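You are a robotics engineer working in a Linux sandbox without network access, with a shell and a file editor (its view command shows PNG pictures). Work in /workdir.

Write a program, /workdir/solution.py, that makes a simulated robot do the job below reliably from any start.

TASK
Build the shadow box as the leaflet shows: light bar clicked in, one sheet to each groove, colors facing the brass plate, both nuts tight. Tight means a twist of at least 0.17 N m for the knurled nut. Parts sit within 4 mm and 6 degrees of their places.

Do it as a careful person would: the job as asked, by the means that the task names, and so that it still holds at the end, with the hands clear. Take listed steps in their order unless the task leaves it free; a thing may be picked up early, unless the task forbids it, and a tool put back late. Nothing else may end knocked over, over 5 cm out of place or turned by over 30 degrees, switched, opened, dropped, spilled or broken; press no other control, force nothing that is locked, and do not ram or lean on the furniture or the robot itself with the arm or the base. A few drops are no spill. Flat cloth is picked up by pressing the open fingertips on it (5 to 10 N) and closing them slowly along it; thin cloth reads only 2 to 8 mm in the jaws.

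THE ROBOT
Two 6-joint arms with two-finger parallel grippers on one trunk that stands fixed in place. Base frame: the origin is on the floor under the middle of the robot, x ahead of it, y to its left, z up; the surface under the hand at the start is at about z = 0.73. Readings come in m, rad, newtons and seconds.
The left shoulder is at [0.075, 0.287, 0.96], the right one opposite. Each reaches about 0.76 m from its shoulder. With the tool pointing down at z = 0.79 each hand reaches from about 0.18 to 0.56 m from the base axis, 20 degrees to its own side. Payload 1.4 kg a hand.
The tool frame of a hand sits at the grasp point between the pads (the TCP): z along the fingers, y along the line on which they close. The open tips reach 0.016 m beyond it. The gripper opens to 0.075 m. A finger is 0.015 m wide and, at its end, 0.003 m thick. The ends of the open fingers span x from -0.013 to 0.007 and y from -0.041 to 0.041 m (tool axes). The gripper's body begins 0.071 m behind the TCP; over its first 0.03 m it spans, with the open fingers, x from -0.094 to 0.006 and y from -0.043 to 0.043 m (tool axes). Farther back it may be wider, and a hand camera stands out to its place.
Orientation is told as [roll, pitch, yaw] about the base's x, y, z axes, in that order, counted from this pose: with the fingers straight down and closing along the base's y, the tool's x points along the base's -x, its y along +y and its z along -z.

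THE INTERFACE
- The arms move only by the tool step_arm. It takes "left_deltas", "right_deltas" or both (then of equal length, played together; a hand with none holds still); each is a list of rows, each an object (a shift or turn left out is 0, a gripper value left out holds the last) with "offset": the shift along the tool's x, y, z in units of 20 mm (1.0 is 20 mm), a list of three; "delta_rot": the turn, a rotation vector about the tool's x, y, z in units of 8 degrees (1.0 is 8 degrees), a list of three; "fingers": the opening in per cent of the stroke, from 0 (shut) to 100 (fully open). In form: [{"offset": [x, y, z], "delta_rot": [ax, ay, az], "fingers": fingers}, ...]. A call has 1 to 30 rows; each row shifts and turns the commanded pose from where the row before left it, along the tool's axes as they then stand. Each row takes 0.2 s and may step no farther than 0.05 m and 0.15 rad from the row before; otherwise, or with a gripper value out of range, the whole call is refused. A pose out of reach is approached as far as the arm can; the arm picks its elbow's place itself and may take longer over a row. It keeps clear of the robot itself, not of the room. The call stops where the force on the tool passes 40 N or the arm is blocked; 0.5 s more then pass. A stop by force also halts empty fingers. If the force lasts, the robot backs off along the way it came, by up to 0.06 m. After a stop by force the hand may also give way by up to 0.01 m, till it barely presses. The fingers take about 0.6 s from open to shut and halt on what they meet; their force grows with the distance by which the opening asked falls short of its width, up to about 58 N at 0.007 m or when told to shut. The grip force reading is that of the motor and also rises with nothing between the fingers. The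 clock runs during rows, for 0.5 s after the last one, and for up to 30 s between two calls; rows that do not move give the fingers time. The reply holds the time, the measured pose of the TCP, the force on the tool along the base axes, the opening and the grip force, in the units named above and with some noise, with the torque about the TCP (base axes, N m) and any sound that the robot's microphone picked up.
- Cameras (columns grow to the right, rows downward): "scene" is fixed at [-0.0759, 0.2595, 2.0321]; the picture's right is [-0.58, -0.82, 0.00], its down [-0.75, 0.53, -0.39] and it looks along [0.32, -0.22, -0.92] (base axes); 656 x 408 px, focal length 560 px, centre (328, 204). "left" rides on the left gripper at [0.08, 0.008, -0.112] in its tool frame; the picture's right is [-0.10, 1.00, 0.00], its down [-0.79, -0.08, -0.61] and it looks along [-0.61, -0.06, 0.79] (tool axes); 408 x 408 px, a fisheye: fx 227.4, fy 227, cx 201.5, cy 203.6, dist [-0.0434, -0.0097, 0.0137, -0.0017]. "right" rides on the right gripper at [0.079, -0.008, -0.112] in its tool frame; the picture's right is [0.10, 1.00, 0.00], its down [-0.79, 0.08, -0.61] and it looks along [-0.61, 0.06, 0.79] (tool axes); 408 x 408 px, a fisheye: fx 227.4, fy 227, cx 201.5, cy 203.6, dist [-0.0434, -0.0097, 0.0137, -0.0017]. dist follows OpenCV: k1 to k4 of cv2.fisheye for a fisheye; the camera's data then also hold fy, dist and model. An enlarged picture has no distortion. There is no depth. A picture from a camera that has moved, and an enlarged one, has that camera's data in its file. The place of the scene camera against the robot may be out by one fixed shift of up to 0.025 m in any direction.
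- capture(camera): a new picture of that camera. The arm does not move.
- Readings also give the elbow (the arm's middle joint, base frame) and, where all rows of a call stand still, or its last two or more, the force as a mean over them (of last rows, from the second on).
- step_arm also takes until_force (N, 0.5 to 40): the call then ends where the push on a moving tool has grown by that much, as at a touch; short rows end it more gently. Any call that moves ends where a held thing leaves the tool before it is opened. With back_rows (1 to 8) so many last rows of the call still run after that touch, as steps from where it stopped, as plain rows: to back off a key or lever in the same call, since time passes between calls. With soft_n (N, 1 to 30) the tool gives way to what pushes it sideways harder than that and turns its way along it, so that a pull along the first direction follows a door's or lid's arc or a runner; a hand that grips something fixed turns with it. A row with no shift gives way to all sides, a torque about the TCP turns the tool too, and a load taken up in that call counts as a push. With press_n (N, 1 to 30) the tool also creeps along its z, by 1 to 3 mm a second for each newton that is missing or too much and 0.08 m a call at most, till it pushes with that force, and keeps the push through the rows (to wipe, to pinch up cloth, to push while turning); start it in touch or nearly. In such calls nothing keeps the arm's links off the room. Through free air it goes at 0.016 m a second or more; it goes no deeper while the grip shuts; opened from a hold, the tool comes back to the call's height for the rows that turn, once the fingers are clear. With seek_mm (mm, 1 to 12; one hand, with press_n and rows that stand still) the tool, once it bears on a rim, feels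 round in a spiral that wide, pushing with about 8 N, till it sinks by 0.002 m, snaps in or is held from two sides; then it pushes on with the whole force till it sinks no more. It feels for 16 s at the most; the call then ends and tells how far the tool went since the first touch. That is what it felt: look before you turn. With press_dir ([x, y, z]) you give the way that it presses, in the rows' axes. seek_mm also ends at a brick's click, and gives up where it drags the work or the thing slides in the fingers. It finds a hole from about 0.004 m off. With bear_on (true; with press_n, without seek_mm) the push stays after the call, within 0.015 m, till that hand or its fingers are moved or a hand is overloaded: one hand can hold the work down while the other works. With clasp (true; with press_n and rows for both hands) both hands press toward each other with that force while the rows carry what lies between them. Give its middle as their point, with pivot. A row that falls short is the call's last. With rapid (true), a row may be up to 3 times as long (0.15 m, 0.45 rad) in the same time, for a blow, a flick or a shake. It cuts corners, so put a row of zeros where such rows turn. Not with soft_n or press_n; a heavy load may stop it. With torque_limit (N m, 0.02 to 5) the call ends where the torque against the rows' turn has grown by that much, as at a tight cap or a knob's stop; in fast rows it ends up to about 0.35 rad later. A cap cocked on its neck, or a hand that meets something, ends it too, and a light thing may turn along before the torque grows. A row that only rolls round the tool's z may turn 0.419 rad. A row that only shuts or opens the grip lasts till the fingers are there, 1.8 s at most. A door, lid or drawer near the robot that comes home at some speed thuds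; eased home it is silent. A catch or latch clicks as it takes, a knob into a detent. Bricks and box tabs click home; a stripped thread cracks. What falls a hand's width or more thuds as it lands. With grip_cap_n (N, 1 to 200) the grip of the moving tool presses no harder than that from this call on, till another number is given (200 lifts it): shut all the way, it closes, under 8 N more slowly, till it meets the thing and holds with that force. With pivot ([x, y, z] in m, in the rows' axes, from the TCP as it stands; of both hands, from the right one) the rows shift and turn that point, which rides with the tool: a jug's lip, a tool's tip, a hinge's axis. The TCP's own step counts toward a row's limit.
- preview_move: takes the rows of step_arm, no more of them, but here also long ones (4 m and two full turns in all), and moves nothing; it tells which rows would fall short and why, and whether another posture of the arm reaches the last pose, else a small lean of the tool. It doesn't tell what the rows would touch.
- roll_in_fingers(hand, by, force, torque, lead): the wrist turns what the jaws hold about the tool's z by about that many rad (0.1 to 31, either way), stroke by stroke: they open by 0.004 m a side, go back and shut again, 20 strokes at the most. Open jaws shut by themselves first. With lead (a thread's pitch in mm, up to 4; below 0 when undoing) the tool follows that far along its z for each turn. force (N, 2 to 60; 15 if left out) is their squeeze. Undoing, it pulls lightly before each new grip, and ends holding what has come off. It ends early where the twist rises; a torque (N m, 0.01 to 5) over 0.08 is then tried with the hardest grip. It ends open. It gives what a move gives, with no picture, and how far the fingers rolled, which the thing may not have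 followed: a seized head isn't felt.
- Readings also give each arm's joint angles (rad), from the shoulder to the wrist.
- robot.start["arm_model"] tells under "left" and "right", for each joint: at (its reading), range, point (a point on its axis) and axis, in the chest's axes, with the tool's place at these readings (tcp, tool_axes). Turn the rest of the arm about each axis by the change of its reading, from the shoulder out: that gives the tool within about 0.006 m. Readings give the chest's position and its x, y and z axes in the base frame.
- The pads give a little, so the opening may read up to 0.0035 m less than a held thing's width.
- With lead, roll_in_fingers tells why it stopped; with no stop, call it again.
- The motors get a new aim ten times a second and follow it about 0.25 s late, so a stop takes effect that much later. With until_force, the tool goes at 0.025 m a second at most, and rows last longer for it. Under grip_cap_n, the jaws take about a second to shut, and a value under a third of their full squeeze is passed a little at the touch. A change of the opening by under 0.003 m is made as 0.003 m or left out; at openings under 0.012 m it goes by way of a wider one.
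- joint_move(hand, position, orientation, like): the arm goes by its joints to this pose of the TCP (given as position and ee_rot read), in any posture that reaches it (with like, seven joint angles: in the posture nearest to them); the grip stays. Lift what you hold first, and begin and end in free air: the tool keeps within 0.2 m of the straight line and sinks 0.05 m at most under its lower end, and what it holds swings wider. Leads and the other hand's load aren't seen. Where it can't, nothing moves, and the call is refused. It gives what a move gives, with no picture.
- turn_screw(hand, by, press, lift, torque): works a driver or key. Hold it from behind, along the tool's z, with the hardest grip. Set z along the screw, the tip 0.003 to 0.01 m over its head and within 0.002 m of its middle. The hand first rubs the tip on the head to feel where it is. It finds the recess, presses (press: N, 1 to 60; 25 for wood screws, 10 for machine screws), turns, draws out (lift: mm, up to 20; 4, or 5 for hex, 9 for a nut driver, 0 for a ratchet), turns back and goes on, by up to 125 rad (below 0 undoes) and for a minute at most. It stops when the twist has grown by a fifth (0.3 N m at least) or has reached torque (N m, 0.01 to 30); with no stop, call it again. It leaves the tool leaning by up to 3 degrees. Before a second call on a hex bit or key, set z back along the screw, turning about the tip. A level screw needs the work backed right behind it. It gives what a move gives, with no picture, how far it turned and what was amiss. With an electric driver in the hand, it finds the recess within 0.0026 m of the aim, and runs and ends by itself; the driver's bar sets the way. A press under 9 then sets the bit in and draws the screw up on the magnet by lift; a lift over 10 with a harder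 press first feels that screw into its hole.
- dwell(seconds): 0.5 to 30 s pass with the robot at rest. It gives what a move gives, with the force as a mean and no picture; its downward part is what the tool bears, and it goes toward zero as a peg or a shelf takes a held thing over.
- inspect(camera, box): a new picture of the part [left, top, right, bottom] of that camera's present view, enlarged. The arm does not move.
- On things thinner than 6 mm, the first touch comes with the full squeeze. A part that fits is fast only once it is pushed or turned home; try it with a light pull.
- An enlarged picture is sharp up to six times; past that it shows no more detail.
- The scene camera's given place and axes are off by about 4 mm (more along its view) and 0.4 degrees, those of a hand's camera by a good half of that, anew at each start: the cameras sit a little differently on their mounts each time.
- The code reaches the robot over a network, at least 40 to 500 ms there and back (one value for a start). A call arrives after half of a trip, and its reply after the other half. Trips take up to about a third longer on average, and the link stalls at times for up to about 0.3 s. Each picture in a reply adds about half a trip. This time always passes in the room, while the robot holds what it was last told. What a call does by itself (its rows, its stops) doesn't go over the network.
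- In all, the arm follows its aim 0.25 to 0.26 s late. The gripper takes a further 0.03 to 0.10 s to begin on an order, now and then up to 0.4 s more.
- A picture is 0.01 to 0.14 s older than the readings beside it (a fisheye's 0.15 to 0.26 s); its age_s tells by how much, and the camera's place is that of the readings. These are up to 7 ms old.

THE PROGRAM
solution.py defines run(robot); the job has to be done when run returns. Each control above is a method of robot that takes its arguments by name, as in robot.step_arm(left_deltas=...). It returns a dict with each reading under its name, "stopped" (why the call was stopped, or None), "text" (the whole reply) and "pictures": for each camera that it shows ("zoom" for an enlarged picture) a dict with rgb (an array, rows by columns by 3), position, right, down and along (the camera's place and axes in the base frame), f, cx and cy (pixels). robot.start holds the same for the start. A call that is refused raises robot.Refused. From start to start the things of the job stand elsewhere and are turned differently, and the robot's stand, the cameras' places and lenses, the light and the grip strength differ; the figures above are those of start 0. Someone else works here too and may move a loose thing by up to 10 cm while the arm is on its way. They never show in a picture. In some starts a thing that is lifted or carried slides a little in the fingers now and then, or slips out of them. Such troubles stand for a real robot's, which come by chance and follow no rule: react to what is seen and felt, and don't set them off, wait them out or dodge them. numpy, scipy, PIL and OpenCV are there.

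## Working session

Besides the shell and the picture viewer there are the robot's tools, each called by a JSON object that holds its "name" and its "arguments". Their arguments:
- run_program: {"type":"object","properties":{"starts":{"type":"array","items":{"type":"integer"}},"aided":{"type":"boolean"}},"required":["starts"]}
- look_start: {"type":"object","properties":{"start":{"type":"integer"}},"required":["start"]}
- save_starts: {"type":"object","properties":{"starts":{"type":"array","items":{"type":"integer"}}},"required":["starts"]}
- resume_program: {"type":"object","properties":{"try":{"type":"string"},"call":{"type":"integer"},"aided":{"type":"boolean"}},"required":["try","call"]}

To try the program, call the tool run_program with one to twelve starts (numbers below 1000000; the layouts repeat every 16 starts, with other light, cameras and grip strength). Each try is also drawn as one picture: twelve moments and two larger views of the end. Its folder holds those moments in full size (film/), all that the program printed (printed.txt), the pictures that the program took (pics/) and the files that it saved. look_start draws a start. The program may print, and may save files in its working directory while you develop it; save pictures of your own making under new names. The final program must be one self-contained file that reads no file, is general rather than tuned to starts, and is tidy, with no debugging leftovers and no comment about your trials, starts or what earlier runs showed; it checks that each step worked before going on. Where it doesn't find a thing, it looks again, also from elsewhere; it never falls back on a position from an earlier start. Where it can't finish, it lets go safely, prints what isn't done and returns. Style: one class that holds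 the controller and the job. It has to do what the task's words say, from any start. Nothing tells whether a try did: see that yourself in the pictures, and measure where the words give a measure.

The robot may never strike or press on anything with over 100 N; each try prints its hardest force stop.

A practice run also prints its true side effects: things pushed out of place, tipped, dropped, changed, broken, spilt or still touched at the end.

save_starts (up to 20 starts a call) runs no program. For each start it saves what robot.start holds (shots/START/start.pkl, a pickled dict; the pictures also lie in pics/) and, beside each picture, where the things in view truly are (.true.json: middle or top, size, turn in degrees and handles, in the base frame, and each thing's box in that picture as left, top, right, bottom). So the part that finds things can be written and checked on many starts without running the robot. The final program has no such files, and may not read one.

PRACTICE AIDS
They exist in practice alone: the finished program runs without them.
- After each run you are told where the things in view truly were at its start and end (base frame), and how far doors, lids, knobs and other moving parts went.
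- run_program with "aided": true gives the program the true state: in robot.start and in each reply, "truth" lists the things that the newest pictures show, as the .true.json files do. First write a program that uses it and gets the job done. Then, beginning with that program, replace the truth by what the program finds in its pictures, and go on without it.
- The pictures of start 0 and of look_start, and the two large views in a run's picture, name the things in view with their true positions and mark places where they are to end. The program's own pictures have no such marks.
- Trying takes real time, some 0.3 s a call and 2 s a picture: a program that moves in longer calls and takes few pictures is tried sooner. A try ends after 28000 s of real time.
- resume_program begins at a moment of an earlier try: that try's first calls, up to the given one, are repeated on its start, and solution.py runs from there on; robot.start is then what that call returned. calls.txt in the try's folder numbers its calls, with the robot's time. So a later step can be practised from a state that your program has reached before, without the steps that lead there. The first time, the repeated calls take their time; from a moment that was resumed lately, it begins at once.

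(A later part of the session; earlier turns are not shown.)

```bash
cd /workdir; cat src/g_find.py src/h_hold.py
```

```text
    # ------------------------------------------------------------ finding

    def likely_poses(self, picture, form, rest, middle, reach):
        """Poses of a resting shape within reach of a point that suit a picture, best first."""
        step, back = 1.5 * MM, inverse(self.camera(picture["hand"])[0])
        marks, courses, spots, halo = template(form, rest)
        span, rim = int(reach / step), int(np.linalg.norm(marks, axis=1).max() / step) + 8
        grid = (np.moveaxis(np.indices([2 * (span + rim) + 1] * 2), 0, -1) - span - rim) * step

        @lru_cache(maxsize=None)
        def layers(height):
            points = np.dstack([grid, np.full(grid.shape[:2], height * MM)]) + middle
            pixels = project(picture, carry(back, points))
            view, shown = pick(picture["smooth"], pixels), in_picture(picture, pixels, 4)
            colour = likeness(view, form.colour) if form.colour else 0
            return [layer * shown for layer in (*edge_fields(view), colour)]

        def mean(points, yaw, kinds=repeat(8)):
            cells = np.round(points @ turn(Z * yaw)[:2].T / step).astype(int) + rim
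            return sum(layers(round(z / MM))[kind][i:i + 2 * span:2, j:j + 2 * span:2] / len(points)
                       for (i, j), z, kind in zip(cells, points[:, 2], kinds))

        yaws = np.arange(0, 360, 4) * DEG
        scores = np.array([mean(marks, yaw, np.round((courses + yaw) / np.pi * 8).astype(int) % 8)
                           + mean(spots, yaw) - 0.6 * np.max([mean(side, yaw) for side in halo], 0)
                           for yaw in yaws])
        while True:
            k, i, j = np.unravel_index(scores.argmax(), scores.shape)
            yield spot(*middle + np.array([2 * i - span, 2 * j - span, 0]) * step, yaws[k]) @ rest
            alike = abs(np.sin(yaws - yaws[k])) * rim * step < 0.04
            scores[alike, max(i - 5, 0):i + 6, max(j - 5, 0):j + 6] = -1

    def suppose(self, hand, name, pose):
        """Enters a part where a hand's camera shows it, so that it shares that camera's error."""
        doubt = spread(7, 7, 6, 5, 5, 5) if name in self.strayed else spread(4, 4, 0.3, yaw=2.5)
        self.put(name, pose, spread(2.5, 12, 0.3, yaw=2.5) if name == "light bar" else doubt)
        camera, slopes = self.camera(hand)
        ray, flow = (pose - camera)[:3, 3], adjoint(frame(-pose[:3, 3])) @ slopes
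        mixing, index = np.eye(len(self.covariance)), self.parts[name].index
        shared = np.vstack([flow[:3] - np.outer(ray / ray[2], flow[2]), np.outer(Z, flow[5])])
        mixing[index:index + 6] += adjoint(frame(rotation=pose[:3, :3].T)) @ shared
        self.covariance = mixing @ self.covariance @ mixing.T

    def either_way(self, hand, name, pose):
        """The better fit of a part to a close-up: at this pose, or turned half round.

        A sheet's outline is the same either way, so it is tried as it is.
        The bar's lamps repeat, so the bar is tried at several places along its length.
        """
        self.suppose(hand, name, pose)
        points, fits = self.outline(name, 0.02), []
        picture, middle = self.photo(hand, points), (points.min(0) + points.max(0)) / 2
        shifts = np.arange(-20, 21, 5) * MM if name == "light bar" else [0]
        for way, shift in product([0] if name in SHEETS else (0, np.pi), shifts):
            self.suppose(hand, name, swivel(middle, Z * way) @ pose @ spot(shift))
            fits.append(self.match(picture, self.woodwork(name)))
        return max(fits, key=lambda fit: fit.evidence)

    def tell_face(self, hand, name, landing):
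        """Settles how a fallen sheet lies: its ends as before, and its colour on its front.

        A sheet that is alike on both faces is taken to have its foot toward its landing point.
        """
        picture, pose = self.photo(hand, self.outline(name)), self.where(name)
        faces = tint([SHEETS[name], PAPER if name in RACKED["left"] else SHEETS[name]])
        votes, middle = 0, SHEET.corners.mean(0)
        for side in both(1):
            colours = self.colours_at(picture, name, SHEET_BORDER * (1, side, 1))
            from_front, from_back = cdist(faces, tint(colours))
            votes += side * np.sign(from_back - from_front).sum()
        if pose[1, 0] > 0:
            pose, votes = pose @ swivel(middle, Z * np.pi), -votes
        if (votes or pose[:3, 2] @ (carry(pose, middle) - landing)) < 0:
            pose = pose @ swivel(middle, X * np.pi)
        self.suppose(hand, name, pose)
        self.see(picture, name)

    def woodwork(self, base, *but):
        """A part with the wooden parts that it bears."""
        return [base] + [name for name in self.load(base)
                         if self.parts[name].form.colour == WALNUT and name not in but]

    def ground(self, name, point):
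        """The height of the broad top that a part would stand on at a point, and whose it is."""
        tops = [(TABLE, None)]
        for other, form in self.things().items():
            if name not in BASES and other != name and other in (*BASES, "lid"):
                pose, (low, high) = self.where(other), form.boxes[0]
                if outside(carry(inverse(pose), point)[:2], low[:2], high[:2]) < 0:
                    tops.append((pose[2, 3] + high[2], other))
        return max(tops, key=lambda top: top[0])

    def taken(self, points, *but):
        """Tells for each point if some other thing is there."""
        return np.any([outside(carry(inverse(self.where(name)), points), *box) < 3 * MM
                       for name, form in self.things().items() if name not in but
                       for box in form.boxes], axis=0)

    def back_in_rack(self, hand, name):
        """Tells if a sheet that was lost stands in its rack."""
        pose, tray = self.parts[name].rack
        self.put(name, pose, spread(5, 0.5, 0.2, 2.5, 0.1, 0.5), tray)
        fit = self.match(self.photo(hand, self.outline(name, 0.03)), [name, tray])
        if fit.quality > LIKELY:
            self.adopt(fit)
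            self.strayed.discard(name)
            self.toppled.discard(name)
        return fit.quality > LIKELY

    def near_guesses(self, name, last):
        """A part may have sunk straight down; a plate may lean, with its foot on its rack."""
        part, plate = self.parts[name], name not in (*BASES, *LOOSE)
        if plate and part.origin is not None and np.linalg.norm((part.origin - last)[:2, 3]) < 0.1:
            last = part.origin
        height = carry(last, part.form.corners)[:, 2].min() - self.ground(name, last[:3, 3])[0]
        return [lifted(last, -height)] + [
            lifted(last, 0.017 - height) @ spin(part.form.along * angle * DEG)
            for angle in (-33, 33, -55, 55) if plate]

    def pick_out(self, hand, name, last, reach):
        """Searches a hand's view for a part about its last pose; returns the best fit.

        A sheet that lies flat has to show very clearly, as a tray's edges can pass for it.
        """
        form, middle = self.parts[name].form, np.r_[last[:2, 3], self.ground(name, last[:3, 3])[0]]
        picture = self.photo(hand, None if name in BASES else middle + reach * COMPASS)
        guesses = zip(*[self.likely_poses(picture, form, rest, middle, reach)
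                        for rest in form.rests])
        props, fits = [] if name in LOOSE else TRAYS.values(), []
        for rank, poses in zip(range(11), linked([self.near_guesses(name, last)], guesses)):
            for pose in poses:
                centre = carry(pose, form.boxes[0].mean(0))
                rise = (self.ground(name, centre)[0] - middle[2]) * (rank > 0)
                if name in BASES or not self.taken(centre + rise * Z, name, *props):
                    fits.append(self.either_way(hand, name, lifted(pose, rise)))
                    fits[-1].likeness -= 0.2 * (rank > 0 and name in SHEETS)
            if any(fit.likeness > SURE + 0.1 * (name in self.strayed - SHEETS.keys())
                   for fit in fits):
                break
        return max(fits, key=lambda fit: fit.likeness, default=None)

    def hover(self, hand, point, yaw=90, back=0.03):
        """Holds a hand's camera high over a point, as near as the arm gets."""
        self.park(OTHER[hand])
        for share, height, tilt in product(np.linspace(0, 0.6, 16), (1.0, 0.96), (-8, 2)):
            axes = pointing(-yaw * DEG * HANDS[hand], tilt * DEG)
            place = np.maximum(point + back * axes[:, 0], (0.25, -1, height))
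            pose = frame(place + share * (shoulder(hand) + 0.2 * X - place) * (1, 1, 0), axes)
            if self.reaches(hand, pose, 0.1):
                self.travel(hand, pose)
                self.grip(hand, 0)
                return
        raise Setback(f"the {hand} arm does not reach there")

    def find(self, hand, name):
        """Looks down on a part's last place from several sides, ever more widely."""
        last, pose, parent = self.where(name), self.parts[name].pose, self.parts[name].parent
        views = [(50, -0.03), (20, 0.05)] if name in SHEETS else [(90, 0.03), (40, 0.03)]
        for view, reach in zip(views + [(90, 0.11), (0, 0.05)], (0.16, 0.18, 0.26, 0.26)):
            with suppress(Setback):
                self.hover(hand, last[:3, 3], *view)
            self.missing.discard(name)
            if name in SHEETS and self.back_in_rack(hand, name):
                return
            fit = self.pick_out(hand, name, last, reach)
            if fit and fit.likeness > LIKELY:
                self.adopt(fit)
                if name in SHEETS and self.where(name)[2, 2] < 0.97:
                    self.tell_face(hand, name, np.r_[last[:2, 3], TABLE])
                bearer = self.ground(name, self.outline(name).mean(0))[1]
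                if bearer in TRAYS.values():
                    tilt = 2 if name in self.strayed else 0.02
                    self.attach(name, bearer, spread(1.5, 1.5, 0.3 + tilt, tilt, tilt, 1))
                self.toppled -= {name}
                self.toppled |= {name} if self.where(name)[2, 2] < 0.97 else set()
                return
            self.put(name, pose, spread(), parent)
            self.missing.add(name)
        raise Setback(f"the {name} is not to be found")

    def find_front(self, hand, name):
        """Looks at a long side of a part, which shows which way it faces."""
        pose, form = self.where(name), self.parts[name].form
        along, (low, high) = pose[:3, :3] @ form.along, form.boxes[0]
        across, yaw = np.cross(Z, along) @ pose[:3, :3], np.arctan2(along[1], along[0]) / DEG
        spots = [(low + high) / 2 + (high - low) * (a * form.along + b * across)
                 for a in (-0.2, 0, 0.2) for b in both(0.52)]
        yaws = np.c_[fan(yaw - 90, 60), fan(yaw + 90, 60)].ravel()
        if not self.watch(hand, carry(pose, spots), yaws):
            raise Setback(f"the front of the {name} is not to be seen", name)
        if name in SHEETS:
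            self.look(hand, name)
        else:
            self.adopt(self.either_way(hand, name, pose))

    def find_trays(self):
        for hand, tray in TRAYS.items():
            if tray in self.missing:
                self.find(hand, tray)
                for name in LOOSE:
                    if name in self.missing and self.parts[name].parent == tray:
                        with suppress(Setback):
                            self.find(hand, name)

    def nearer_hand(self, name):
        """The hand that is nearer to a part, a free one first."""
        y = self.where(name)[1, 3]
        return min(HANDS, key=lambda hand: len(self.load(hand)) - HANDS[hand] * y)

    def find_plinth(self):
        if "plinth" in self.missing:
            hand = self.nearer_hand("plinth")
            self.find(hand, "plinth")
            self.find_front(hand, "plinth")
            self.park(hand)

    def calibrate(self, hand):
        """Shows a hand the plinth from two sides, which tells how its arm errs."""
        views = 0
        for yaw in (90, 20, 55, 0):
            self.hover(hand, self.where("plinth")[:3, 3], yaw)
            fits = [self.match(self.photo(hand, self.outline("plinth", margin)), ["plinth"])
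                    for margin in (0.05, 0.03, 0.01)]
            fit = max(fits, key=lambda fit: fit.likeness)
            if fit.likeness > LIKELY:
                self.adopt(fit)
            views += self.look(hand, "plinth")
            if views == 2:
                return
        raise Setback(f"the {hand} camera does not see the plinth", "plinth")

    def survey(self):
        """Finds all things, first the plinth, whose clear edges show best how the arms err."""
        for hand in HANDS:
            self.sight_fingers(hand)
            self.park(hand)
        self.find("right", "plinth")
        self.calibrate("right")
        self.calibrate("left")
        self.find_trays()
        x, y, _ = self.middle = np.mean([self.where(tray)[:3, 3] for tray in TRAYS.values()], 0)
        self.furniture += [box + (x, y, 0) for box in LEAFLET]
        self.park_both()
        self.find_front(self.nearer_hand("plinth"), "plinth")

    def begin(self, name, hand=None):
        """Finds what is missing of the things that a step needs, and parks the other hand."""
        self.find_trays()
        self.find_plinth()
        if name in self.missing:
            self.find(self.nearer_hand(name), name)
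        if hand:
            self.park(OTHER[hand])

    def sort_sheets(self, hand):
        """Tells the sheets in a tray apart by their colours."""
        names, misfits = RACKED[hand], []
        borders = np.vstack([carry(self.where(name), SHEET_BORDER) for name in names])
        self.watch(hand, borders, fan(0, 45))
        for name in names:
            picture = self.photo(hand, self.outline(name))
            self.see(picture, name)
            colours = self.colours_at(picture, name, SHEET_BORDER)
            misfits.append([-likeness(colours, SHEETS[other]).sum() for other in names])
        order = linear_sum_assignment(misfits)[1]
        self.parts.update(zip([names[k] for k in order], [self.parts[name] for name in names]))

    # ------------------------------------------------------------ taking hold

    def holds(self, hand, name):
        """Tells if the fingers' gap is the part's width; a fallen plate may be held aslant."""
        form = self.parts[name].form
        closing = self.where(hand)[:3, 1] @ self.where(name)[:3, :3]
        width = np.ptp(form.corners[:, 2]) if abs(closing[2]) > 0.9 else form.width
        slant = 8 * MM * (name in self.toppled - LOOSE.keys())
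        return max(width - 3.5 * MM, 0.6 * MM) < self.arms[hand].gap < width + slant + 2 * MM

    def take_hold(self, hand, name, grasp, gap, way=Z, start=0.035):
        """Brings the open fingers round a part, looking at it on the way, and shuts them."""
        way = self.where(name)[:3, :3] @ way
        strays = [(name, spread(k, k, k, 0.7 * k, 0.7 * k, 0.7 * k)) for k in (6, 10, 14)
                  if name in self.strayed | self.toppled]
        self.grip(hand, gap)
        self.travel(hand, frame(start * way) @ self.where(name) @ grasp)
        heights = [start, *np.arange(0.022, start, 0.03)[::-1], 0]
        for leg in zip(heights, heights[1:]):
            doubt = 4 if leg[1] else 1
            self.loosen(name, spread(doubt, doubt, doubt / 4, yaw=doubt / 2))
            if not self.look(hand, name, strays=strays):
                raise Setback(f"the {name} is not where it was", name)
            self.glide(hand, *[frame(height * way) @ self.where(name) @ grasp for height in leg],
                       pace=0.008)
        self.grip(hand, 0)
        if not self.holds(hand, name):
            self.grip(hand, gap)
            raise Setback(f"the fingers have missed the {name}", name)

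    def take_over(self, hand, name, grasp):
        """Enters a part as held: the pads have centred and squared it."""
        if self.parts[name].parent not in HANDS:
            self.parts[name].origin = self.where(name)
        askew = twist_of(inverse(self.where(hand)) @ self.where(name) @ grasp)
        self.put(name, nudge(askew * (1, 0, 1, 0, 1, 0)) @ inverse(grasp), spread(), hand)
        self.loosen(name, spread(1, 0.3, 1, 0.5, 1.5, 1))
        self.unlearn(hand, WEIGHT, 0.0, 1.0)
        self.relax(hand)

    def attach(self, name, parent, doubt):
        self.put(name, inverse(self.where(parent)) @ self.where(name), doubt, parent)

    def relax(self, hand):
        """Takes the strain out of an arm that has been held back."""
        self.play(hand, [self.arms[hand].joints])

    def rise(self, hand, height):
        """Goes up as far as the arm reaches, and takes a load out from under the robot's shelf."""
        outward = [SHELF_FRONT + 0.035 - self.outline(name)[:, 0].min() for name in self.load(hand)]
        poses = [spot(max([0, *outward]), 0, h) @ self.where(hand)
                 for h in np.arange(height, 0.025, -0.01)]
        self.glide(hand, self.first_reached(hand, poses, 0.04))

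    def take(self, name, hand, plans, gap, height, makeshift=()):
        """Picks a part up, with the given hand if it may; returns the hand and the part's place.

        For either hand, plans lists the (cost, grasp, place) to choose from.
        """
        self.begin(name)
        if name in self.toppled:
            self.set_right(name, plans, gap, height, makeshift)
        part, here, plinth = self.parts[name], self.where(name), self.where("plinth")
        held = part.parent in HANDS
        hand = part.parent if held else hand if part.parent == "plinth" else self.nearer_hand(name)
        self.park(OTHER[hand])
        plans = plans(hand)
        if held:
            plans = [(cost + 5 * np.linalg.norm(twist_of(part.pose @ grasp)[3:]),
                      inverse(part.pose), place) for cost, grasp, place in plans]
        starts = [] if held else [lifted(here, rise * MM) for rise in (0, 4, 35)]
        options = []
        for cost, grasp, place in plans:
            end = plinth @ place
            options.append((cost - 0.1 * here[:3, 0] @ end[:3, 0],
                            [pose @ grasp for pose in (*starts, end, lifted(end, height))]))
        _, grasp, place = plans[self.best_pose(hand, options, gap - 6 * MM, [name])[0]]
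        if not held:
            self.take_hold(hand, name, grasp, gap)
            self.take_over(hand, name, grasp)
            if height:
                self.rise(hand, height)
        return hand, place

    # ------------------------------------------------------------ righting what has toppled

    def set_right(self, name, plans, gap, height, makeshift):
        """Gets a toppled part into a proper grasp, if need be by way of a makeshift one."""
        self.park_both()
        plinth, proper = self.where("plinth"), {hand: [] for hand in HANDS}
        for hand in HANDS:
            for cost, grasp, place in plans(hand):
                option = cost, [lifted(plinth @ place, h) @ grasp for h in (0, height)]
                _, cost = self.best_pose(hand, [option], gap - 6 * MM, [name])
                proper[hand].append((cost, grasp))
        if self.parts[name].parent not in HANDS:
            opening = 18 * MM if name in SHEETS else max(gap + 4 * MM, 28 * MM)
            self.take_up(name, proper, makeshift, opening)
        if name in self.toppled:
            self.pass_on(name, proper, gap)

    def take_up(self, name, proper, makeshift, gap):
        """Picks a toppled part up with whichever hand and grasp get round it."""
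        self.find_front(self.nearer_hand(name), name)
        self.park_both()
        here, choices = self.where(name), []
        jaws = TIP - 2 * MM * Z + np.outer(np.linspace(-0.5, 0.5, 7) * gap, Y)
        for hand in HANDS:
            plans = [(cost + abs(lean) / 20, grasp, grasp @ swivel(0.75 * TIP, X * lean * DEG))
                     for cost, grasp in proper[hand] + [(1.5, grasp) for grasp in makeshift]
                     for lean in ([0] if name in LOOSE else range(-40, 41, 10))]
            pinched = self.taken(np.array([carry(here @ plan[2], jaws) for plan in plans]), name)
            options = [(cost + 10 * other.any(), [here @ pose, here @ pose @ spot(z=-0.035)])
                       for (cost, _, pose), other in zip(plans, pinched)]
            number, cost = self.best_pose(hand, options, gap - 4 * MM, [name])
            choices.append((cost, hand, *plans[number][1:]))
        cost, hand, grasp, pose = min(choices, key=lambda choice: choice[0])
        if cost > 20:
            raise Setback(f"the fingers do not get round the {name}", name)
        self.take_hold(hand, name, pose, gap, -pose[:3, 2])
        self.take_over(hand, name, grasp)
        if any(grasp is other for _, other in proper[hand]):
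            self.toppled.remove(name)
        self.rise(hand, 0.1)

    def meet(self, giver, name, grasp):
        """Holds a part out so that the other hand has room to take it by a grasp."""
        taker, hold, options = OTHER[giver], self.parts[name].pose, []
        centre = carry(hold, self.parts[name].form.corners.mean(0))
        for axes in Rotation.random(3000, self.rng).as_matrix():
            tool = frame((0.38, 0, 1.02), axes) @ frame(-centre)
            other = tool @ hold @ grasp
            inward = HANDS[giver] * (tool - other)[1, 2] + (tool + other)[2, 2]
            if inward < 0:
                postures = [self.joints_for(taker, other @ spot(z=z)) for z in (0, -0.075)]
                arms = (arm_points(giver, self.joints_for(giver, tool)),
                        arm_points(taker, postures[0]))
                wrists = np.vstack([links[-1] for links in arms])
                crowding = np.exp(max(0.17 - cdist(*arms).min(), 0.18 - wrists[:, 0].min()) / 0.015)
                options.append((inward / 2 + 3 * strain(postures) + crowding,
                                [tool, tool @ spot(z=-0.04)]))
        self.park(taker)
        self.travel(giver, options[self.best_pose(giver, options)[0]][1][0])

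    def pass_on(self, name, proper, gap):
        """Hands a part over to the other hand, which takes it by one of its proper grasps."""
        def hindrance(option):
            poses = [part.pose @ option[1] @ spot(z=z) for z in (0, -0.04, -0.075)]
            room = min(room_between(*hands, pose) for pose in poses)
            eye = carry(poses[-1], self.arms[taker].mount[:3, 3])
            hidden = screened(hands[0], carry(part.pose, part.form.skin), eye).mean()
            return option[0] + np.exp(1 - room / (5 * MM)) + 3 * hidden

        part = self.parts[name]
        giver, taker = part.parent, OTHER[part.parent]
        hands = self.things()[giver], hand_shape(round(gap / MM))
        grasp = min(proper[taker], key=hindrance)[1]
        self.meet(giver, name, grasp)
        self.take_hold(taker, name, grasp, gap, start=0.075)
        self.take_over(taker, name, grasp)
        self.toppled.remove(name)
        self.grip(giver, self.arms[giver].gap + 0.014)
        self.glide(giver, self.where(giver) @ spot(z=-0.04))
        self.park_both()

    # ------------------------------------------------------------ sliding things over the table

    def haul(self, hand, poses):
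        """Moves against friction in short legs, each led by the level force that the last took."""
        arm, last = self.arms[hand], self.where(hand)
        for pose in [*poses, poses[-1]]:
            count = int(np.linalg.norm((pose - last)[:3, 3]) / 0.022) + 1
            for k in range(count):
                give = (screws(hand, arm.joints) / STIFFNESS).T
                load = np.linalg.lstsq(give, arm.wish - arm.joints, rcond=1e-3)[0]
                lead = (give @ (load * (1, 1, 0, 1, 1, 1))).clip(-0.15, 0.15)
                goal = self.joints_for(hand, lifted(between(last, pose, (k + 1) / count), MM))
                self.play(hand, np.linspace(arm.wish, goal + 0.8 * lead, 4)[1:], free=False)
            last = pose

    def drag(self, hand, name, grasp, poses):
        """Pinches a wall of a thing and slides the thing through these poses."""
        gap = self.parts[name].form.width + 5.5 * MM
        self.take_hold(hand, name, grasp, gap)
        self.attach(name, hand, spread(1, 1, 1, 1, 1, 1))
        try:
            self.haul(hand, [pose @ grasp for pose in poses])
        finally:
            pose = self.where(name)
            self.put(name, spot(*pose[:2, 3], TABLE, heading(pose)), spread(5, 5, yaw=4))
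            self.relax(hand)
            self.grip(hand, gap)
        self.rise(hand, 0.035)
        if not self.look(hand, name):
            raise Setback(f"the {name} has not come along", name)

    def face_plinth(self):
        """Turns the plinth's brass plate to the robot, where both hands reach all of it."""
        x, y, _ = self.middle
        goal = spot(max(0.28, x - 0.135), y - np.clip(y, -0.02, 0.02), TABLE, -np.pi / 2)
        for _ in range(5):
            self.find_plinth()
            pose = self.where("plinth")
            angle = wrap(heading(goal) - heading(pose))
            if abs(angle) < 6 * DEG and np.linalg.norm((pose - goal)[:3, 3]) < 0.015:
                return
            ways, plans = [], []
            for side, midway, share in product(both(1), (0.33, 0.36, 0.39, 0.42), (1, 0.5)):
                grasp = pinch((-20 * side, 50.8, 20.7), np.pi / 2 * (1 - side))
                poses = [spot(max(midway, x - 0.12), y, TABLE, heading(pose) + share * angle * k)
                         for k in np.linspace(0, 1, 9)] + [goal] * (share == 1)
                ways.append((1 - share + abs(midway - pose[0, 3]), grasp, poses))
            starts = [lifted(pose, 0.025), pose]
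            options = [(cost, [lifted(stage @ grasp, 0.01) for stage in starts + poses])
                       for cost, grasp, poses in ways]
            for hand in HANDS:
                number, cost = self.best_pose(hand, options, 0.028, ["plinth"])
                plans.append((cost, hand, *ways[number][1:]))
            _, hand, grasp, poses = min(plans, key=lambda plan: plan[0])
            self.park(OTHER[hand])
            self.drag(hand, "plinth", grasp, poses)
        raise Setback("the plinth does not turn", "plinth")

    def slide_tray(self, hand, distance):
        """Slides a hand's tray away from the robot by its rim, or toward it."""
        def cost(grasp):
            pushing = (start @ grasp - start)[0, 3] * distance < 0
            rooms = [room_between(self.parts[other].form, hand_shape(9),
                                  inverse(self.parts[other].pose) @ grasp)
                     for other in self.load(name)]
            return abs(grasp[0, 3]) * 10 + 0.3 * pushing + 1e4 * (min(rooms, default=1) < 2 * MM)

        name = TRAYS[hand]
        self.begin(name, hand)
        start = self.where(name)
        goal = spot(distance) @ start
        grasps = [pinch((x, y, 5.5), yaw) for x in (0, -30, 30, -56, 56, -90, 90)
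                  for y in both(158.1) for yaw in (0, np.pi)]
        poses = [lifted(start, 0.035), start, between(start, goal, 0.5), goal]
        options = [(cost(grasp), [pose @ grasp for pose in poses]) for grasp in grasps]
        grasp = grasps[self.best_pose(hand, options, 9 * MM, [name])[0]]
        try:
            self.drag(hand, name, grasp, [goal])
        finally:
            self.slid[hand] += (self.where(name) - start)[0, 3]

    def fetch_tray(self, hand, nearest):
        """Brings a tray to where its hand reaches the racks."""
        x = self.where(TRAYS[hand])[0, 3]
        if not nearest - 0.012 < x < 0.425:
            self.slide_tray(hand, np.clip(x, nearest, 0.41) - x)

    def return_trays(self):
        for hand in HANDS:
            while abs(self.slid[hand]) > 0.03:
                self.slide_tray(hand, -self.slid[hand])
        self.park_both()
```

```bash
cd /workdir; cat src/e_motion.py src/f_plan.py src/i_seat.py
```

```text
    # ------------------------------------------------------------ moving

    def joints_for(self, hand, pose):
        """The readings at which the tool truly stands at this pose."""
        errors, base = self.arms[hand].errors, frame(shoulder(hand))
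        plain = base @ inverse(base @ nudge(errors[BASE])) @ pose @ inverse(nudge(errors[REST]))
        joints = solve(hand, plain) - errors[ZERO]
        return joints - errors[SAG] * gravity_torques(*chain(hand, joints))

    def posture(self, hand, pose):
        """Like joints_for; at the wrist's limit the tool leans about its tips or load's foot."""
        feet = [self.parts[name].pose[:3, 3] for name in self.load(hand)]
        pivot = carry(pose, [*feet, TIP][0])
        axis = unit(np.cross(pose[:3, 3] - shoulder(hand), Z))
        for lean in np.arange(0, 10, 0.2) * DEG:
            joints = self.joints_for(hand, swivel(pivot, axis * lean) @ pose)
            if joints[3] < JOINT_HIGH[3] - 0.035:
                break
        if joint_room(joints) < -0.1:
            raise Setback(f"the {hand} arm does not reach there")
        return joints

    def reaches(self, hand, pose, room):
        return joint_room(self.joints_for(hand, pose)) > room

    def first_reached(self, hand, poses, room):
        return next((pose for pose in poses if self.reaches(hand, pose, room)), poses[-1])

    def rows_to(self, hand, aim):
        arm = self.arms[hand]
        step = twist_of(inverse(arm.aim) @ aim)
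        count = int(max(np.linalg.norm(step[:3]) / 0.049, np.linalg.norm(step[3:]) / 0.148)) + 1
        arm.aim = aim
        return [{"offset": list(turn(-step[3:] * k / count) @ step[:3] / count / 0.02),
                 "delta_rot": list(step[3:] / count / (8 * DEG))} for k in range(count)]

    def play(self, hand, path, free=True, push=0 * Z, **limits):
        """Passes through joint readings, one a row, leading the soft joints by what they lag."""
        arm, rows = self.arms[hand], []
        start = arm.joints
        pushes = np.linspace(arm.push, push, min(len(path), 3) + 1)[1:]
        if free:
            arm.wish, arm.way = start, np.zeros(6)
        for count, joints in enumerate([*path, path[-1]]):
            arm.way, arm.wish = (arm.way + (joints - arm.wish) / 0.002).clip(-1, 1), joints
            arm.push = pushes[min(count, len(pushes) - 1)]
            give = screws(hand, joints)[:3].T @ arm.push / STIFFNESS
            aim = joints + lag_terms(hand, joints, arm.way, arm.anchor) @ arm.lag + give
            aim = aim.clip(JOINT_LOW - 0.05, JOINT_HIGH - 0.005)
            rows += self.rows_to(hand, chain(hand, aim)[2])
        for k in range(0, len(rows), 30):
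            self.note(self.robot.step_arm(**{hand + "_deltas": rows[k:k + 30]}, **limits))
            if self.reply["stopped"] or "out of reach" in self.reply["text"]:
                self.lose_aim(hand)
                reason = self.reply["stopped"] or "out of reach"
                raise Setback(f"the {hand} arm has stopped: {reason}")
        if free:
            if np.linalg.norm((chain(hand, arm.wish)[2] - arm.read)[:3, 3]) > 12 * MM:
                if np.linalg.norm(arm.force) > 8:
                    raise Setback(f"something holds the {hand} arm back")
                arm.trust += np.diag(LAG_SPREAD ** 2)
            self.learn_lag(hand, np.linalg.norm(arm.joints - start))

    def lose_aim(self, hand):
        """The robot has cut a move short, and aims the arm at about where it stands."""
        arm = self.arms[hand]
        self.stand(arm)
        self.unlearn(hand, OFFSET, 0.0, LAG_SPREAD[OFFSET] * np.repeat([2, 4], 3))
        if not self.reply["stopped"]:
            lag = lag_terms(hand, arm.joints, arm.way, arm.anchor) @ arm.lag
            arm.aim = chain(hand, arm.joints + lag)[2]

    @staticmethod
    def stand(arm):
        arm.aim, arm.anchor, arm.wish = arm.read, arm.read[:3, 3], arm.joints
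        arm.way, arm.push = np.zeros(6), np.zeros(3)

    def unlearn(self, hand, terms, value, doubt):
        arm, terms = self.arms[hand], np.arange(len(LAG_SPREAD))[terms]
        arm.lag[terms] = value
        arm.trust[terms] = arm.trust[:, terms] = 0
        arm.trust[terms, terms] = doubt ** 2

    def learn_lag(self, hand, way_gone):
        """Each joint that has just slid shows how far it lags."""
        arm = self.arms[hand]
        moved = np.eye(len(arm.lag))
        moved[OFFSET, OFFSET] = adjoint(frame(arm.anchor - arm.read[:3, 3]))
        arm.lag, arm.trust = moved @ arm.lag, moved @ arm.trust @ moved.T
        arm.anchor = arm.read[:3, 3]
        slid = abs(arm.way) == 1
        terms = lag_terms(hand, arm.joints, arm.way, arm.anchor)[slid]
        surprise = (solve(hand, arm.aim) - arm.joints)[slid] - terms @ arm.lag
        scatter = terms[:, OFFSET] * AIM_SCATTER
        arm.trust += np.diag(LAG_DRIFT ** 2) * (0.2 + min(way_gone / 0.3, 2))
        noise = scatter @ scatter.T + np.eye(slid.sum()) * 0.0012 ** 2
        expected = terms @ arm.trust @ terms.T + noise
        expected *= max(1, surprise @ np.linalg.solve(expected, surprise) / 15)
        gain = np.linalg.solve(expected, terms @ arm.trust).T
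        arm.lag += gain @ surprise
        arm.trust -= gain @ terms @ arm.trust

    def glide(self, hand, *poses, pace=0.012, free=True, **options):
        """Moves the tool along straight lines; in contact it goes on from its last aim."""
        arm, path = self.arms[hand], []
        last = self.true_tool(hand, arm.joints if free else arm.wish)[0]
        for pose in poses:
            step = twist_of(inverse(last) @ pose)
            length = max(np.linalg.norm(step[:3]), 0.25 * np.linalg.norm(step[3:]), 1e-6)
            shares = np.linspace(0, 1, int(length / pace) + 2)[1:]
            if free and pose is poses[-1]:
                easing = 1 - np.array([6, 3, 1.2, 0.3]) * MM / length
                shares = np.union1d(shares, easing[easing > 1 - shares[0]])
            path += [self.posture(hand, between(last, pose, share)) for share in shares]
            last = pose
        self.play(hand, path, free, **options)

    def swing(self, hand, *postures, pace=0.1):
        """Moves by the joints, starting and ending each leg gently."""
        path = [self.arms[hand].joints]
        for goal in postures:
            count = int(np.linalg.norm(goal - path[-1]) / pace) + 3
            speeds = np.minimum(np.minimum(np.arange(count) + 1, count - np.arange(count)), 3)
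            path += list(path[-1] + np.outer(np.cumsum(speeds) / speeds.sum(), goal - path[-1]))
        self.play(hand, path[1:])

    def grip(self, hand, gap, **options):
        rows = [{"fingers": float(np.clip(gap / 0.075 * 100, 0, 100))}]
        self.note(self.robot.step_arm(**{hand + "_deltas": rows}, **options))
        return self.arms[hand].gap

    # ------------------------------------------------------------ keeping clear

    def things(self):
        """The shapes of both hands and of all parts."""
        forms = {hand: hand_shape(round(arm.gap / MM)) for hand, arm in self.arms.items()}
        forms.update({name: part.form for name, part in self.parts.items()
                      if not self.missing & {name, part.parent}})
        return forms

    def load(self, bearer):
        """The parts that a hand or a part is known to bear."""
        return [name for name, part in self.parts.items()
                if part.parent == bearer and name not in self.missing]

    def gauge(self, hand, gap=None, ignore=(), laden=True):
        """A function that tells how much room the arm has, beyond its doubt, at some readings."""
        other, load = OTHER[hand], self.load(hand)
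        links = arm_points(other, self.arms[other].joints)
        fixed = [*self.furniture, *zip(links - GIRTH[:, None], links + GIRTH[:, None])]
        if self.missing & set(BASES):
            fixed.append([(0, -2, 0), (2, 2, TABLE + 0.18)])
        world = [(np.eye(4), np.array(fixed))]
        for name, form in self.things().items():
            if name not in (hand, *load, *ignore):
                growth = np.array([[-0.02], [0.02]]) * (name == other)
                world.append((inverse(self.where(name)), form.boxes + growth))
        body = [hand_shape(round((self.arms[hand].gap if gap is None else gap) / MM)).skin]
        body += [carry(self.parts[name].pose, self.parts[name].form.skin) for name in load if laden]
        body = np.vstack(body)
        margins = np.r_[0.5 * MM + 0.04 * np.linalg.norm(body - TIP, axis=1), GIRTH]

        def clearance(joints):
            tool = self.true_tool(hand, joints)[0]
            points = np.vstack([carry(tool, body), arm_points(hand, joints)])
            upper_arm = np.linspace(shoulder(hand) - 0.04 * Z, chain(hand, joints)[0][2], 6)
            least = min(0.03, cdist(points[:len(body):5], upper_arm).min() - 0.06)
            for back, boxes in world:
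                own = carry(back, points)
                near = outside(own, boxes[:, 0].min(0), boxes[:, 1].max(0)) < margins + least
                if near.any():
                    gaps = outside(own[near, None], boxes[:, 0], boxes[:, 1]).min(1)
                    least = min(least, (gaps - margins[near]).min())
            return least
        return clearance

    def best_pose(self, hand, options, gap=None, ignore=(), spare=0.0):
        """Of options (cost, poses to be reached), the number of the one with the most room."""
        clearance = self.gauge(hand, gap, ignore, laden=False)
        postures = [[self.joints_for(hand, pose) for pose in poses] for _, poses in options]
        costs = [cost + strain(joints) for (cost, _), joints in zip(options, postures)]
        best, least = None, np.inf
        for number in np.argsort(costs):
            cost = costs[number]
            for joints in postures[number]:
                if cost < least:
                    cost += np.exp((spare - clearance(joints)) / (2 * MM))
            if cost < least:
                best, least = number, cost
        return best, least

    def route(self, hand, goal):
        """Postures that lead to the goal through free air, from a lazily checked road map."""
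        start, clearance = self.arms[hand].joints, self.gauge(hand)
        ends = [(chain(hand, joints)[2], clearance(joints)) for joints in (start, goal)]

        def free(joints):
            tool = chain(hand, joints)[2]
            needs = [room + 0.15 * np.linalg.norm(tool[:3, 3] - pose[:3, 3]) for pose, room in ends]
            return clearance(joints) > min(12 * MM, *needs) - 1.5 * MM

        nodes, checked = [start, goal], {}
        for count in (0, 20, 60, 200):
            for share in self.rng.uniform(-0.4, 1.4, count).clip(0, 1):
                pose = chain(hand, start + share * (goal - start))[2]
                pose[:3, 3] += Z * self.rng.uniform(0, 0.16)
                pose[:3, 3] += self.rng.normal(size=3) * self.rng.uniform(0, 0.08)
                joints = solve(hand, pose).clip(JOINT_LOW + 0.05, JOINT_HIGH - 0.05)
                if free(joints):
                    nodes.append(joints)
            lengths = np.linalg.norm(np.array(nodes)[:, None] - nodes, axis=2) + 0.05
            for _ in range(3 * count + 1):
                for (a, b), passable in checked.items():
                    lengths[a, b] *= passable
                before = dijkstra(lengths, indices=1, return_predecessors=True)[1]
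                if before[0] < 0:
                    break
                way = [0]
                while way[-1] != 1:
                    way.append(before[way[-1]])
                for a, b in zip(way, way[1:]):
                    if (a, b) not in checked:
                        steps = np.linspace(nodes[a], nodes[b], int(lengths[a, b] / 0.035) + 2)
                        checked[a, b] = checked[b, a] = all(map(free, self.rng.permutation(steps)))
                    if not checked[a, b]:
                        break
                else:
                    return [nodes[k] for k in way[1:]]
        raise Setback(f"the {hand} arm finds no free way")

    def come_clear(self, hand):
        """Draws a hand that is in among things straight up, as far as it needs and reaches."""
        clearance, start = self.gauge(hand), self.where(hand)
        for height in np.arange(0, 0.16, 0.01):
            joints = self.posture(hand, lifted(start, height))
            if clearance(joints) > 0 or joint_room(joints) < 0.03:
                break
        if height > 0:
            self.glide(hand, lifted(start, height))

    def travel(self, hand, pose):
        goal = self.posture(hand, pose).clip(JOINT_LOW + 0.02, JOINT_HIGH - 0.02)
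        if self.gauge(hand)(goal) < -0.02:
            raise Setback(f"something is in the {hand} arm's way")
        if abs(goal - self.arms[hand].joints).max() > 0.03:
            self.come_clear(hand)
            self.swing(hand, *self.route(hand, goal))

    def park(self, hand):
        side = HANDS[hand]
        self.travel(hand, frame((0.21, 0.44 * side, 1.02), pointing(40 * DEG * side, 10 * DEG)))

    def stand_back(self, hand):
        with suppress(Setback):
            self.park(hand)

    def park_both(self):
        for hand in HANDS:
            self.park(hand)

    def watch(self, hand, points, yaws):
        """Sets a free hand's camera to see some points, facing one of these ways if it can."""
        arm, options = self.arms[hand], []
        self.grip(hand, 0.075)
        tilts, distances = (0, 15, 30, 45), (0.23, 0.29, 0.36)
        for (rank, yaw), tilt, distance in product(enumerate(yaws), tilts, distances):
            target = arm.mount[:3, 3] + distance * turn(-Y * 22 * DEG) @ Z
            pose = frame(points.mean(0), pointing(yaw * DEG, tilt * DEG)) @ frame(-target)
            if self.reaches(hand, pose, 0):
                eye = carry(pose, arm.mount[:3, 3])
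                hidden = np.mean(screened(TRUNK, points, eye) | ~self.in_sight(points, eye, hand))
                options.append((5 * hidden + 0.1 * rank + 4 * distance - tilt / 100, [pose]))
        for _ in range(min(4, len(options))):
            number, cost = self.best_pose(hand, options, spare=0.012)
            with suppress(Setback):
                if cost < 8:
                    self.travel(hand, options.pop(number)[1][0])
                    return True
        return False

    # ------------------------------------------------------------ setting in

    def foot(self, name):
        corners = self.parts[name].form.corners
        return corners[corners[:, 2] < MM]

    def off_place(self, name, place):
        """How far a part's foot is beside and above its place on the plinth."""
        foot = self.foot(name)
        shifts = carry(inverse(self.where("plinth") @ place) @ self.where(name), foot) - foot
        return np.linalg.norm(shifts[:, :2], axis=1).max(), shifts[:, 2].mean()

    def over(self, name, place, height=0.0):
        """The tool's pose that holds a part over its place on the plinth."""
        return lifted(self.where("plinth") @ place, height) @ inverse(self.parts[name].pose)

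    def sight(self, name, stray, views=2):
        """Measures a part against the plinth; of two cameras, the first has the better view."""
        self.loosen("plinth", spread(1, 1, yaw=0.5))
        middle = carry(self.where(name), self.foot(name)).mean(0)
        about = np.vstack([self.outline(name), middle + 0.06 * np.vstack([COMPASS, Z, -Z])])
        strays, seen = [(name, stray), ("plinth", spread(6, 6, yaw=3))], 0
        for camera in self.cameras * 2:
            if seen < min(views, len(self.cameras)):
                seen += self.look(camera, name, *self.woodwork("plinth", name), about=about,
                                  strays=strays * (camera == self.cameras[0]))
        if not seen:
            raise Setback(f"the {name} is not seen over its place", name, "plinth")

    def sight_load(self, name):
        if not self.holds(self.parts[name].parent, name):
            raise Setback(f"the {name} has slipped from the fingers", name)
        self.loosen(name, spread(0.5, 0.2, 0.5, 0.4, 0.7, 0.3))
        self.sight(name, spread(7, 0.2, 5, 0.5, 4, 3))

    def post_cameras(self, hand, name, place, yaws):
        """Lets the other hand watch a part's foot at a place, if it can face one of the yaws."""
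        foot = carry(self.where("plinth") @ place, self.foot(name))
        spots = np.vstack(np.linspace(foot, foot.mean(0), 4)[:3])
        watching = len(yaws) and self.watch(OTHER[hand], spots, yaws)
        self.cameras = [OTHER[hand], hand] if watching else [hand]

    def bring(self, hand, name, place, rim, yaws=()):
        """Carries a part over its place, and measures it there."""
        poses = [self.over(name, place, rim + height * MM) for height in (35, 30, 25, 20, 15)]
        self.travel(hand, self.first_reached(hand, poses, 0.06))
        self.post_cameras(hand, name, lifted(place, rim + 8 * MM), yaws)
        self.sight_load(name)

    def dab(self, hand, name, place, rim, toe):
        """Tries a part on an opening; a toe goes in first and is drawn to its end of the slot."""
        def tipped(angle, inset, depth):
            tilt = frame(toe - inset * MM * unit(toe)) @ spin(np.cross(Z, unit(toe)) * angle * DEG)
            return lifted(place, rim - depth * MM) @ tilt @ frame(-toe)

        self.glide(hand, self.over(name, tipped(2, 1.5, -3)))
        if self.off_place(name, tipped(2, 1.5, -3))[0] < 1.8 * MM:
            moves = (2, 1.5, 3), (2, -1.5, 3.5), (1, -1.5, 4), (0, 0, 7)
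            self.glide(hand, *[self.over(name, tipped(*move)) for move in moves], pace=2 * MM,
                       free=False)
        beside, above = self.off_place(name, place)
        return beside < 8 * MM and above < max(rim - 4.5 * MM, 2.5 * MM)

    def sink(self, hand, name, place, height):
        """Lowers a part to a height over its place, and tells if it has got there."""
        self.glide(hand, self.over(name, place, height), pace=6 * MM, free=False)
        return self.off_place(name, place)[1] < height + 5 * MM

    def enter(self, hand, name, place, rim, toe=0 * Z, stages=()):
        """Works a part into an opening, whose rim it meets at this height, and down by stages."""
        for attempt in range(24):
            if attempt % 3 == 0:
                self.glide(hand, self.over(name, place, rim + 8 * MM))
                self.sight_load(name)
            if self.dab(hand, name, place, rim, toe * (-1) ** (attempt // 6)):
                if all(self.sink(hand, name, place, height * MM) for height in stages):
                    return
        raise Setback(f"the {name} does not go in")

    def press(self, hand, name, place, force):
        """Pushes a part down on its place and returns how high above it the part stays."""
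        self.sink(hand, name, place, 0)
        self.play(hand, [self.arms[hand].wish] * 3, free=False, push=-force * Z)
        return self.off_place(name, place)[1]

    def stir(self, hand, name, place):
        """Lowers a part, and leads it round ever more widely while it is caught on a ledge."""
        home = self.over(name, place, -1.5 * MM)
        for radius in (0, 3, 6, 9, 12):
            circle = [spot(x * MM, y * MM) @ home for x, y, _ in ring(0, 0, 0, radius, 8) if radius]
            self.glide(hand, *circle, home, pace=6 * MM, free=False)
            if self.off_place(name, place)[1] < 2.5 * MM:
                break

    def confirm(self, name, place, aside, height):
        beside, above = self.off_place(name, place)
        if beside > aside or above > height:
            raise Setback(f"the {name} is not in its place")

    def let_go(self, hand, name, place, gap, doubt):
        self.relax(hand)
        self.put(name, place, doubt, "plinth")
        self.grip(hand, gap)
        self.unlearn(hand, WEIGHT, 0.0, 0.3)
        self.rise(hand, 0.04)

    def leave(self, hand, name, place, gap, doubt):
        """Lets go of a part that is home, and sees that it stays there."""
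        self.let_go(hand, name, place, gap, doubt)
        self.sight(name, spread(3, 3, 5, 1, 2, 1), views=1)
        self.confirm(name, place, 4 * MM, 2.5 * MM)
        self.put(name, place, doubt, "plinth")
        self.stand_back(OTHER[hand])

    def set_down(self, hand, name, place, gap):
        """Stands a part where the other hand reaches it."""
        self.bring(hand, name, place, 0)
        self.glide(hand, self.over(name, place, 5 * MM))
        self.glide(hand, self.over(name, place, -4 * MM), pace=2 * MM, free=False)
        self.let_go(hand, name, place, gap, spread(2, 2, yaw=2))
        self.park(hand)
```

```bash
cd /workdir; cat tmp/t10.py; cat tmp/ck.py; cat tmp/s.sh tmp/seg.sh; N=8 W=160 tmp/seg.sh 066_84 'click in the light bar' xxx 'truth|!!|move|pick|see' 2>/dev/null | head -40
```

```text
import sys;sys.path.insert(0,'/workdir/tmp')
from ck import *
def explain(j,hand,options,gap,ignore):
    cl=j.gauge(hand,gap,ignore,laden=False);rows=[]
    for k,(cost,poses) in enumerate(options):
        q=[j.joints_for(hand,p) for p in poses]
        rows.append((cost+strain(q)+sum(np.exp(-cl(x)/.002) for x in q),k,np.round(poses[1][:2,3]/MM),round(heading(poses[1])/DEG),'room',[round(joint_room(x)/DEG) for x in q],'clear',[round(cl(x)/MM) for x in q]))
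    for r in sorted(rows,key=lambda r:r[0])[:7]: print('%.1f'%r[0],*r[1:])
class E(Dry):
    def best_pose(self,hand,options,gap=None,ignore=(),spare=0):
        explain(self,hand,options,gap,ignore);raise SystemExit
j=load(sys.argv[1],int(sys.argv[2]),E);j.stage='x';j.out=[]
print(show(j.where('paper tray')),show(j.where('plinth')),j.middle)
j.fetch_tray('left',.345)
import sys;sys.path.insert(0,'tmp')
from dry import *
def load(run,n,cls=Dry):
    d=pickle.load(open('/workdir/runs/%s/ck_%d.pkl'%(run.replace('_','_start'),n),'rb'))
    j=make(0);j.__class__=cls;forms={n:p.form for n,p in j.parts.items()};d.pop('lenses');j.__dict__.update(d)
    for n,p in j.parts.items(): p.form=forms[n]
    return j
#!/bin/bash
# s.sh RUN [pattern]: summary of a batch
for d in $(ls -dv /workdir/runs/$1_start*); do echo "--${d##*start}: $(grep '^==' $d/log.txt | grep -v recovery | tail -1 | cut -c4-) $(tail -1 $d/log.txt | cut -c1-12)"; grep -E "${2:-^!!|FAIL|NONE|step_arm: [^h]|thud|\?\?}" $d/log.txt | sed 's/  */ /g; s/; the commanded pose is now the measured one//; s/\[ /[/g' | cut -c1-${W:-130} | uniq | head -${N:-8}; done
#!/bin/bash
# seg.sh RUN_START from-regex to-regex filter-regex [width]
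sed -n "/$2/,/$3/p" /workdir/runs/${1/_/_start}/log.txt | grep -E "$4" | sed 's/  */ /g; s/\[ /[/g; s/ \]/]/g; s/; the commanded pose is now the measured one//; s/ 0.00\/0//g; s/\b0\.\([0-9]\)/.\1/g' | cut -c1-${5:-150}
```

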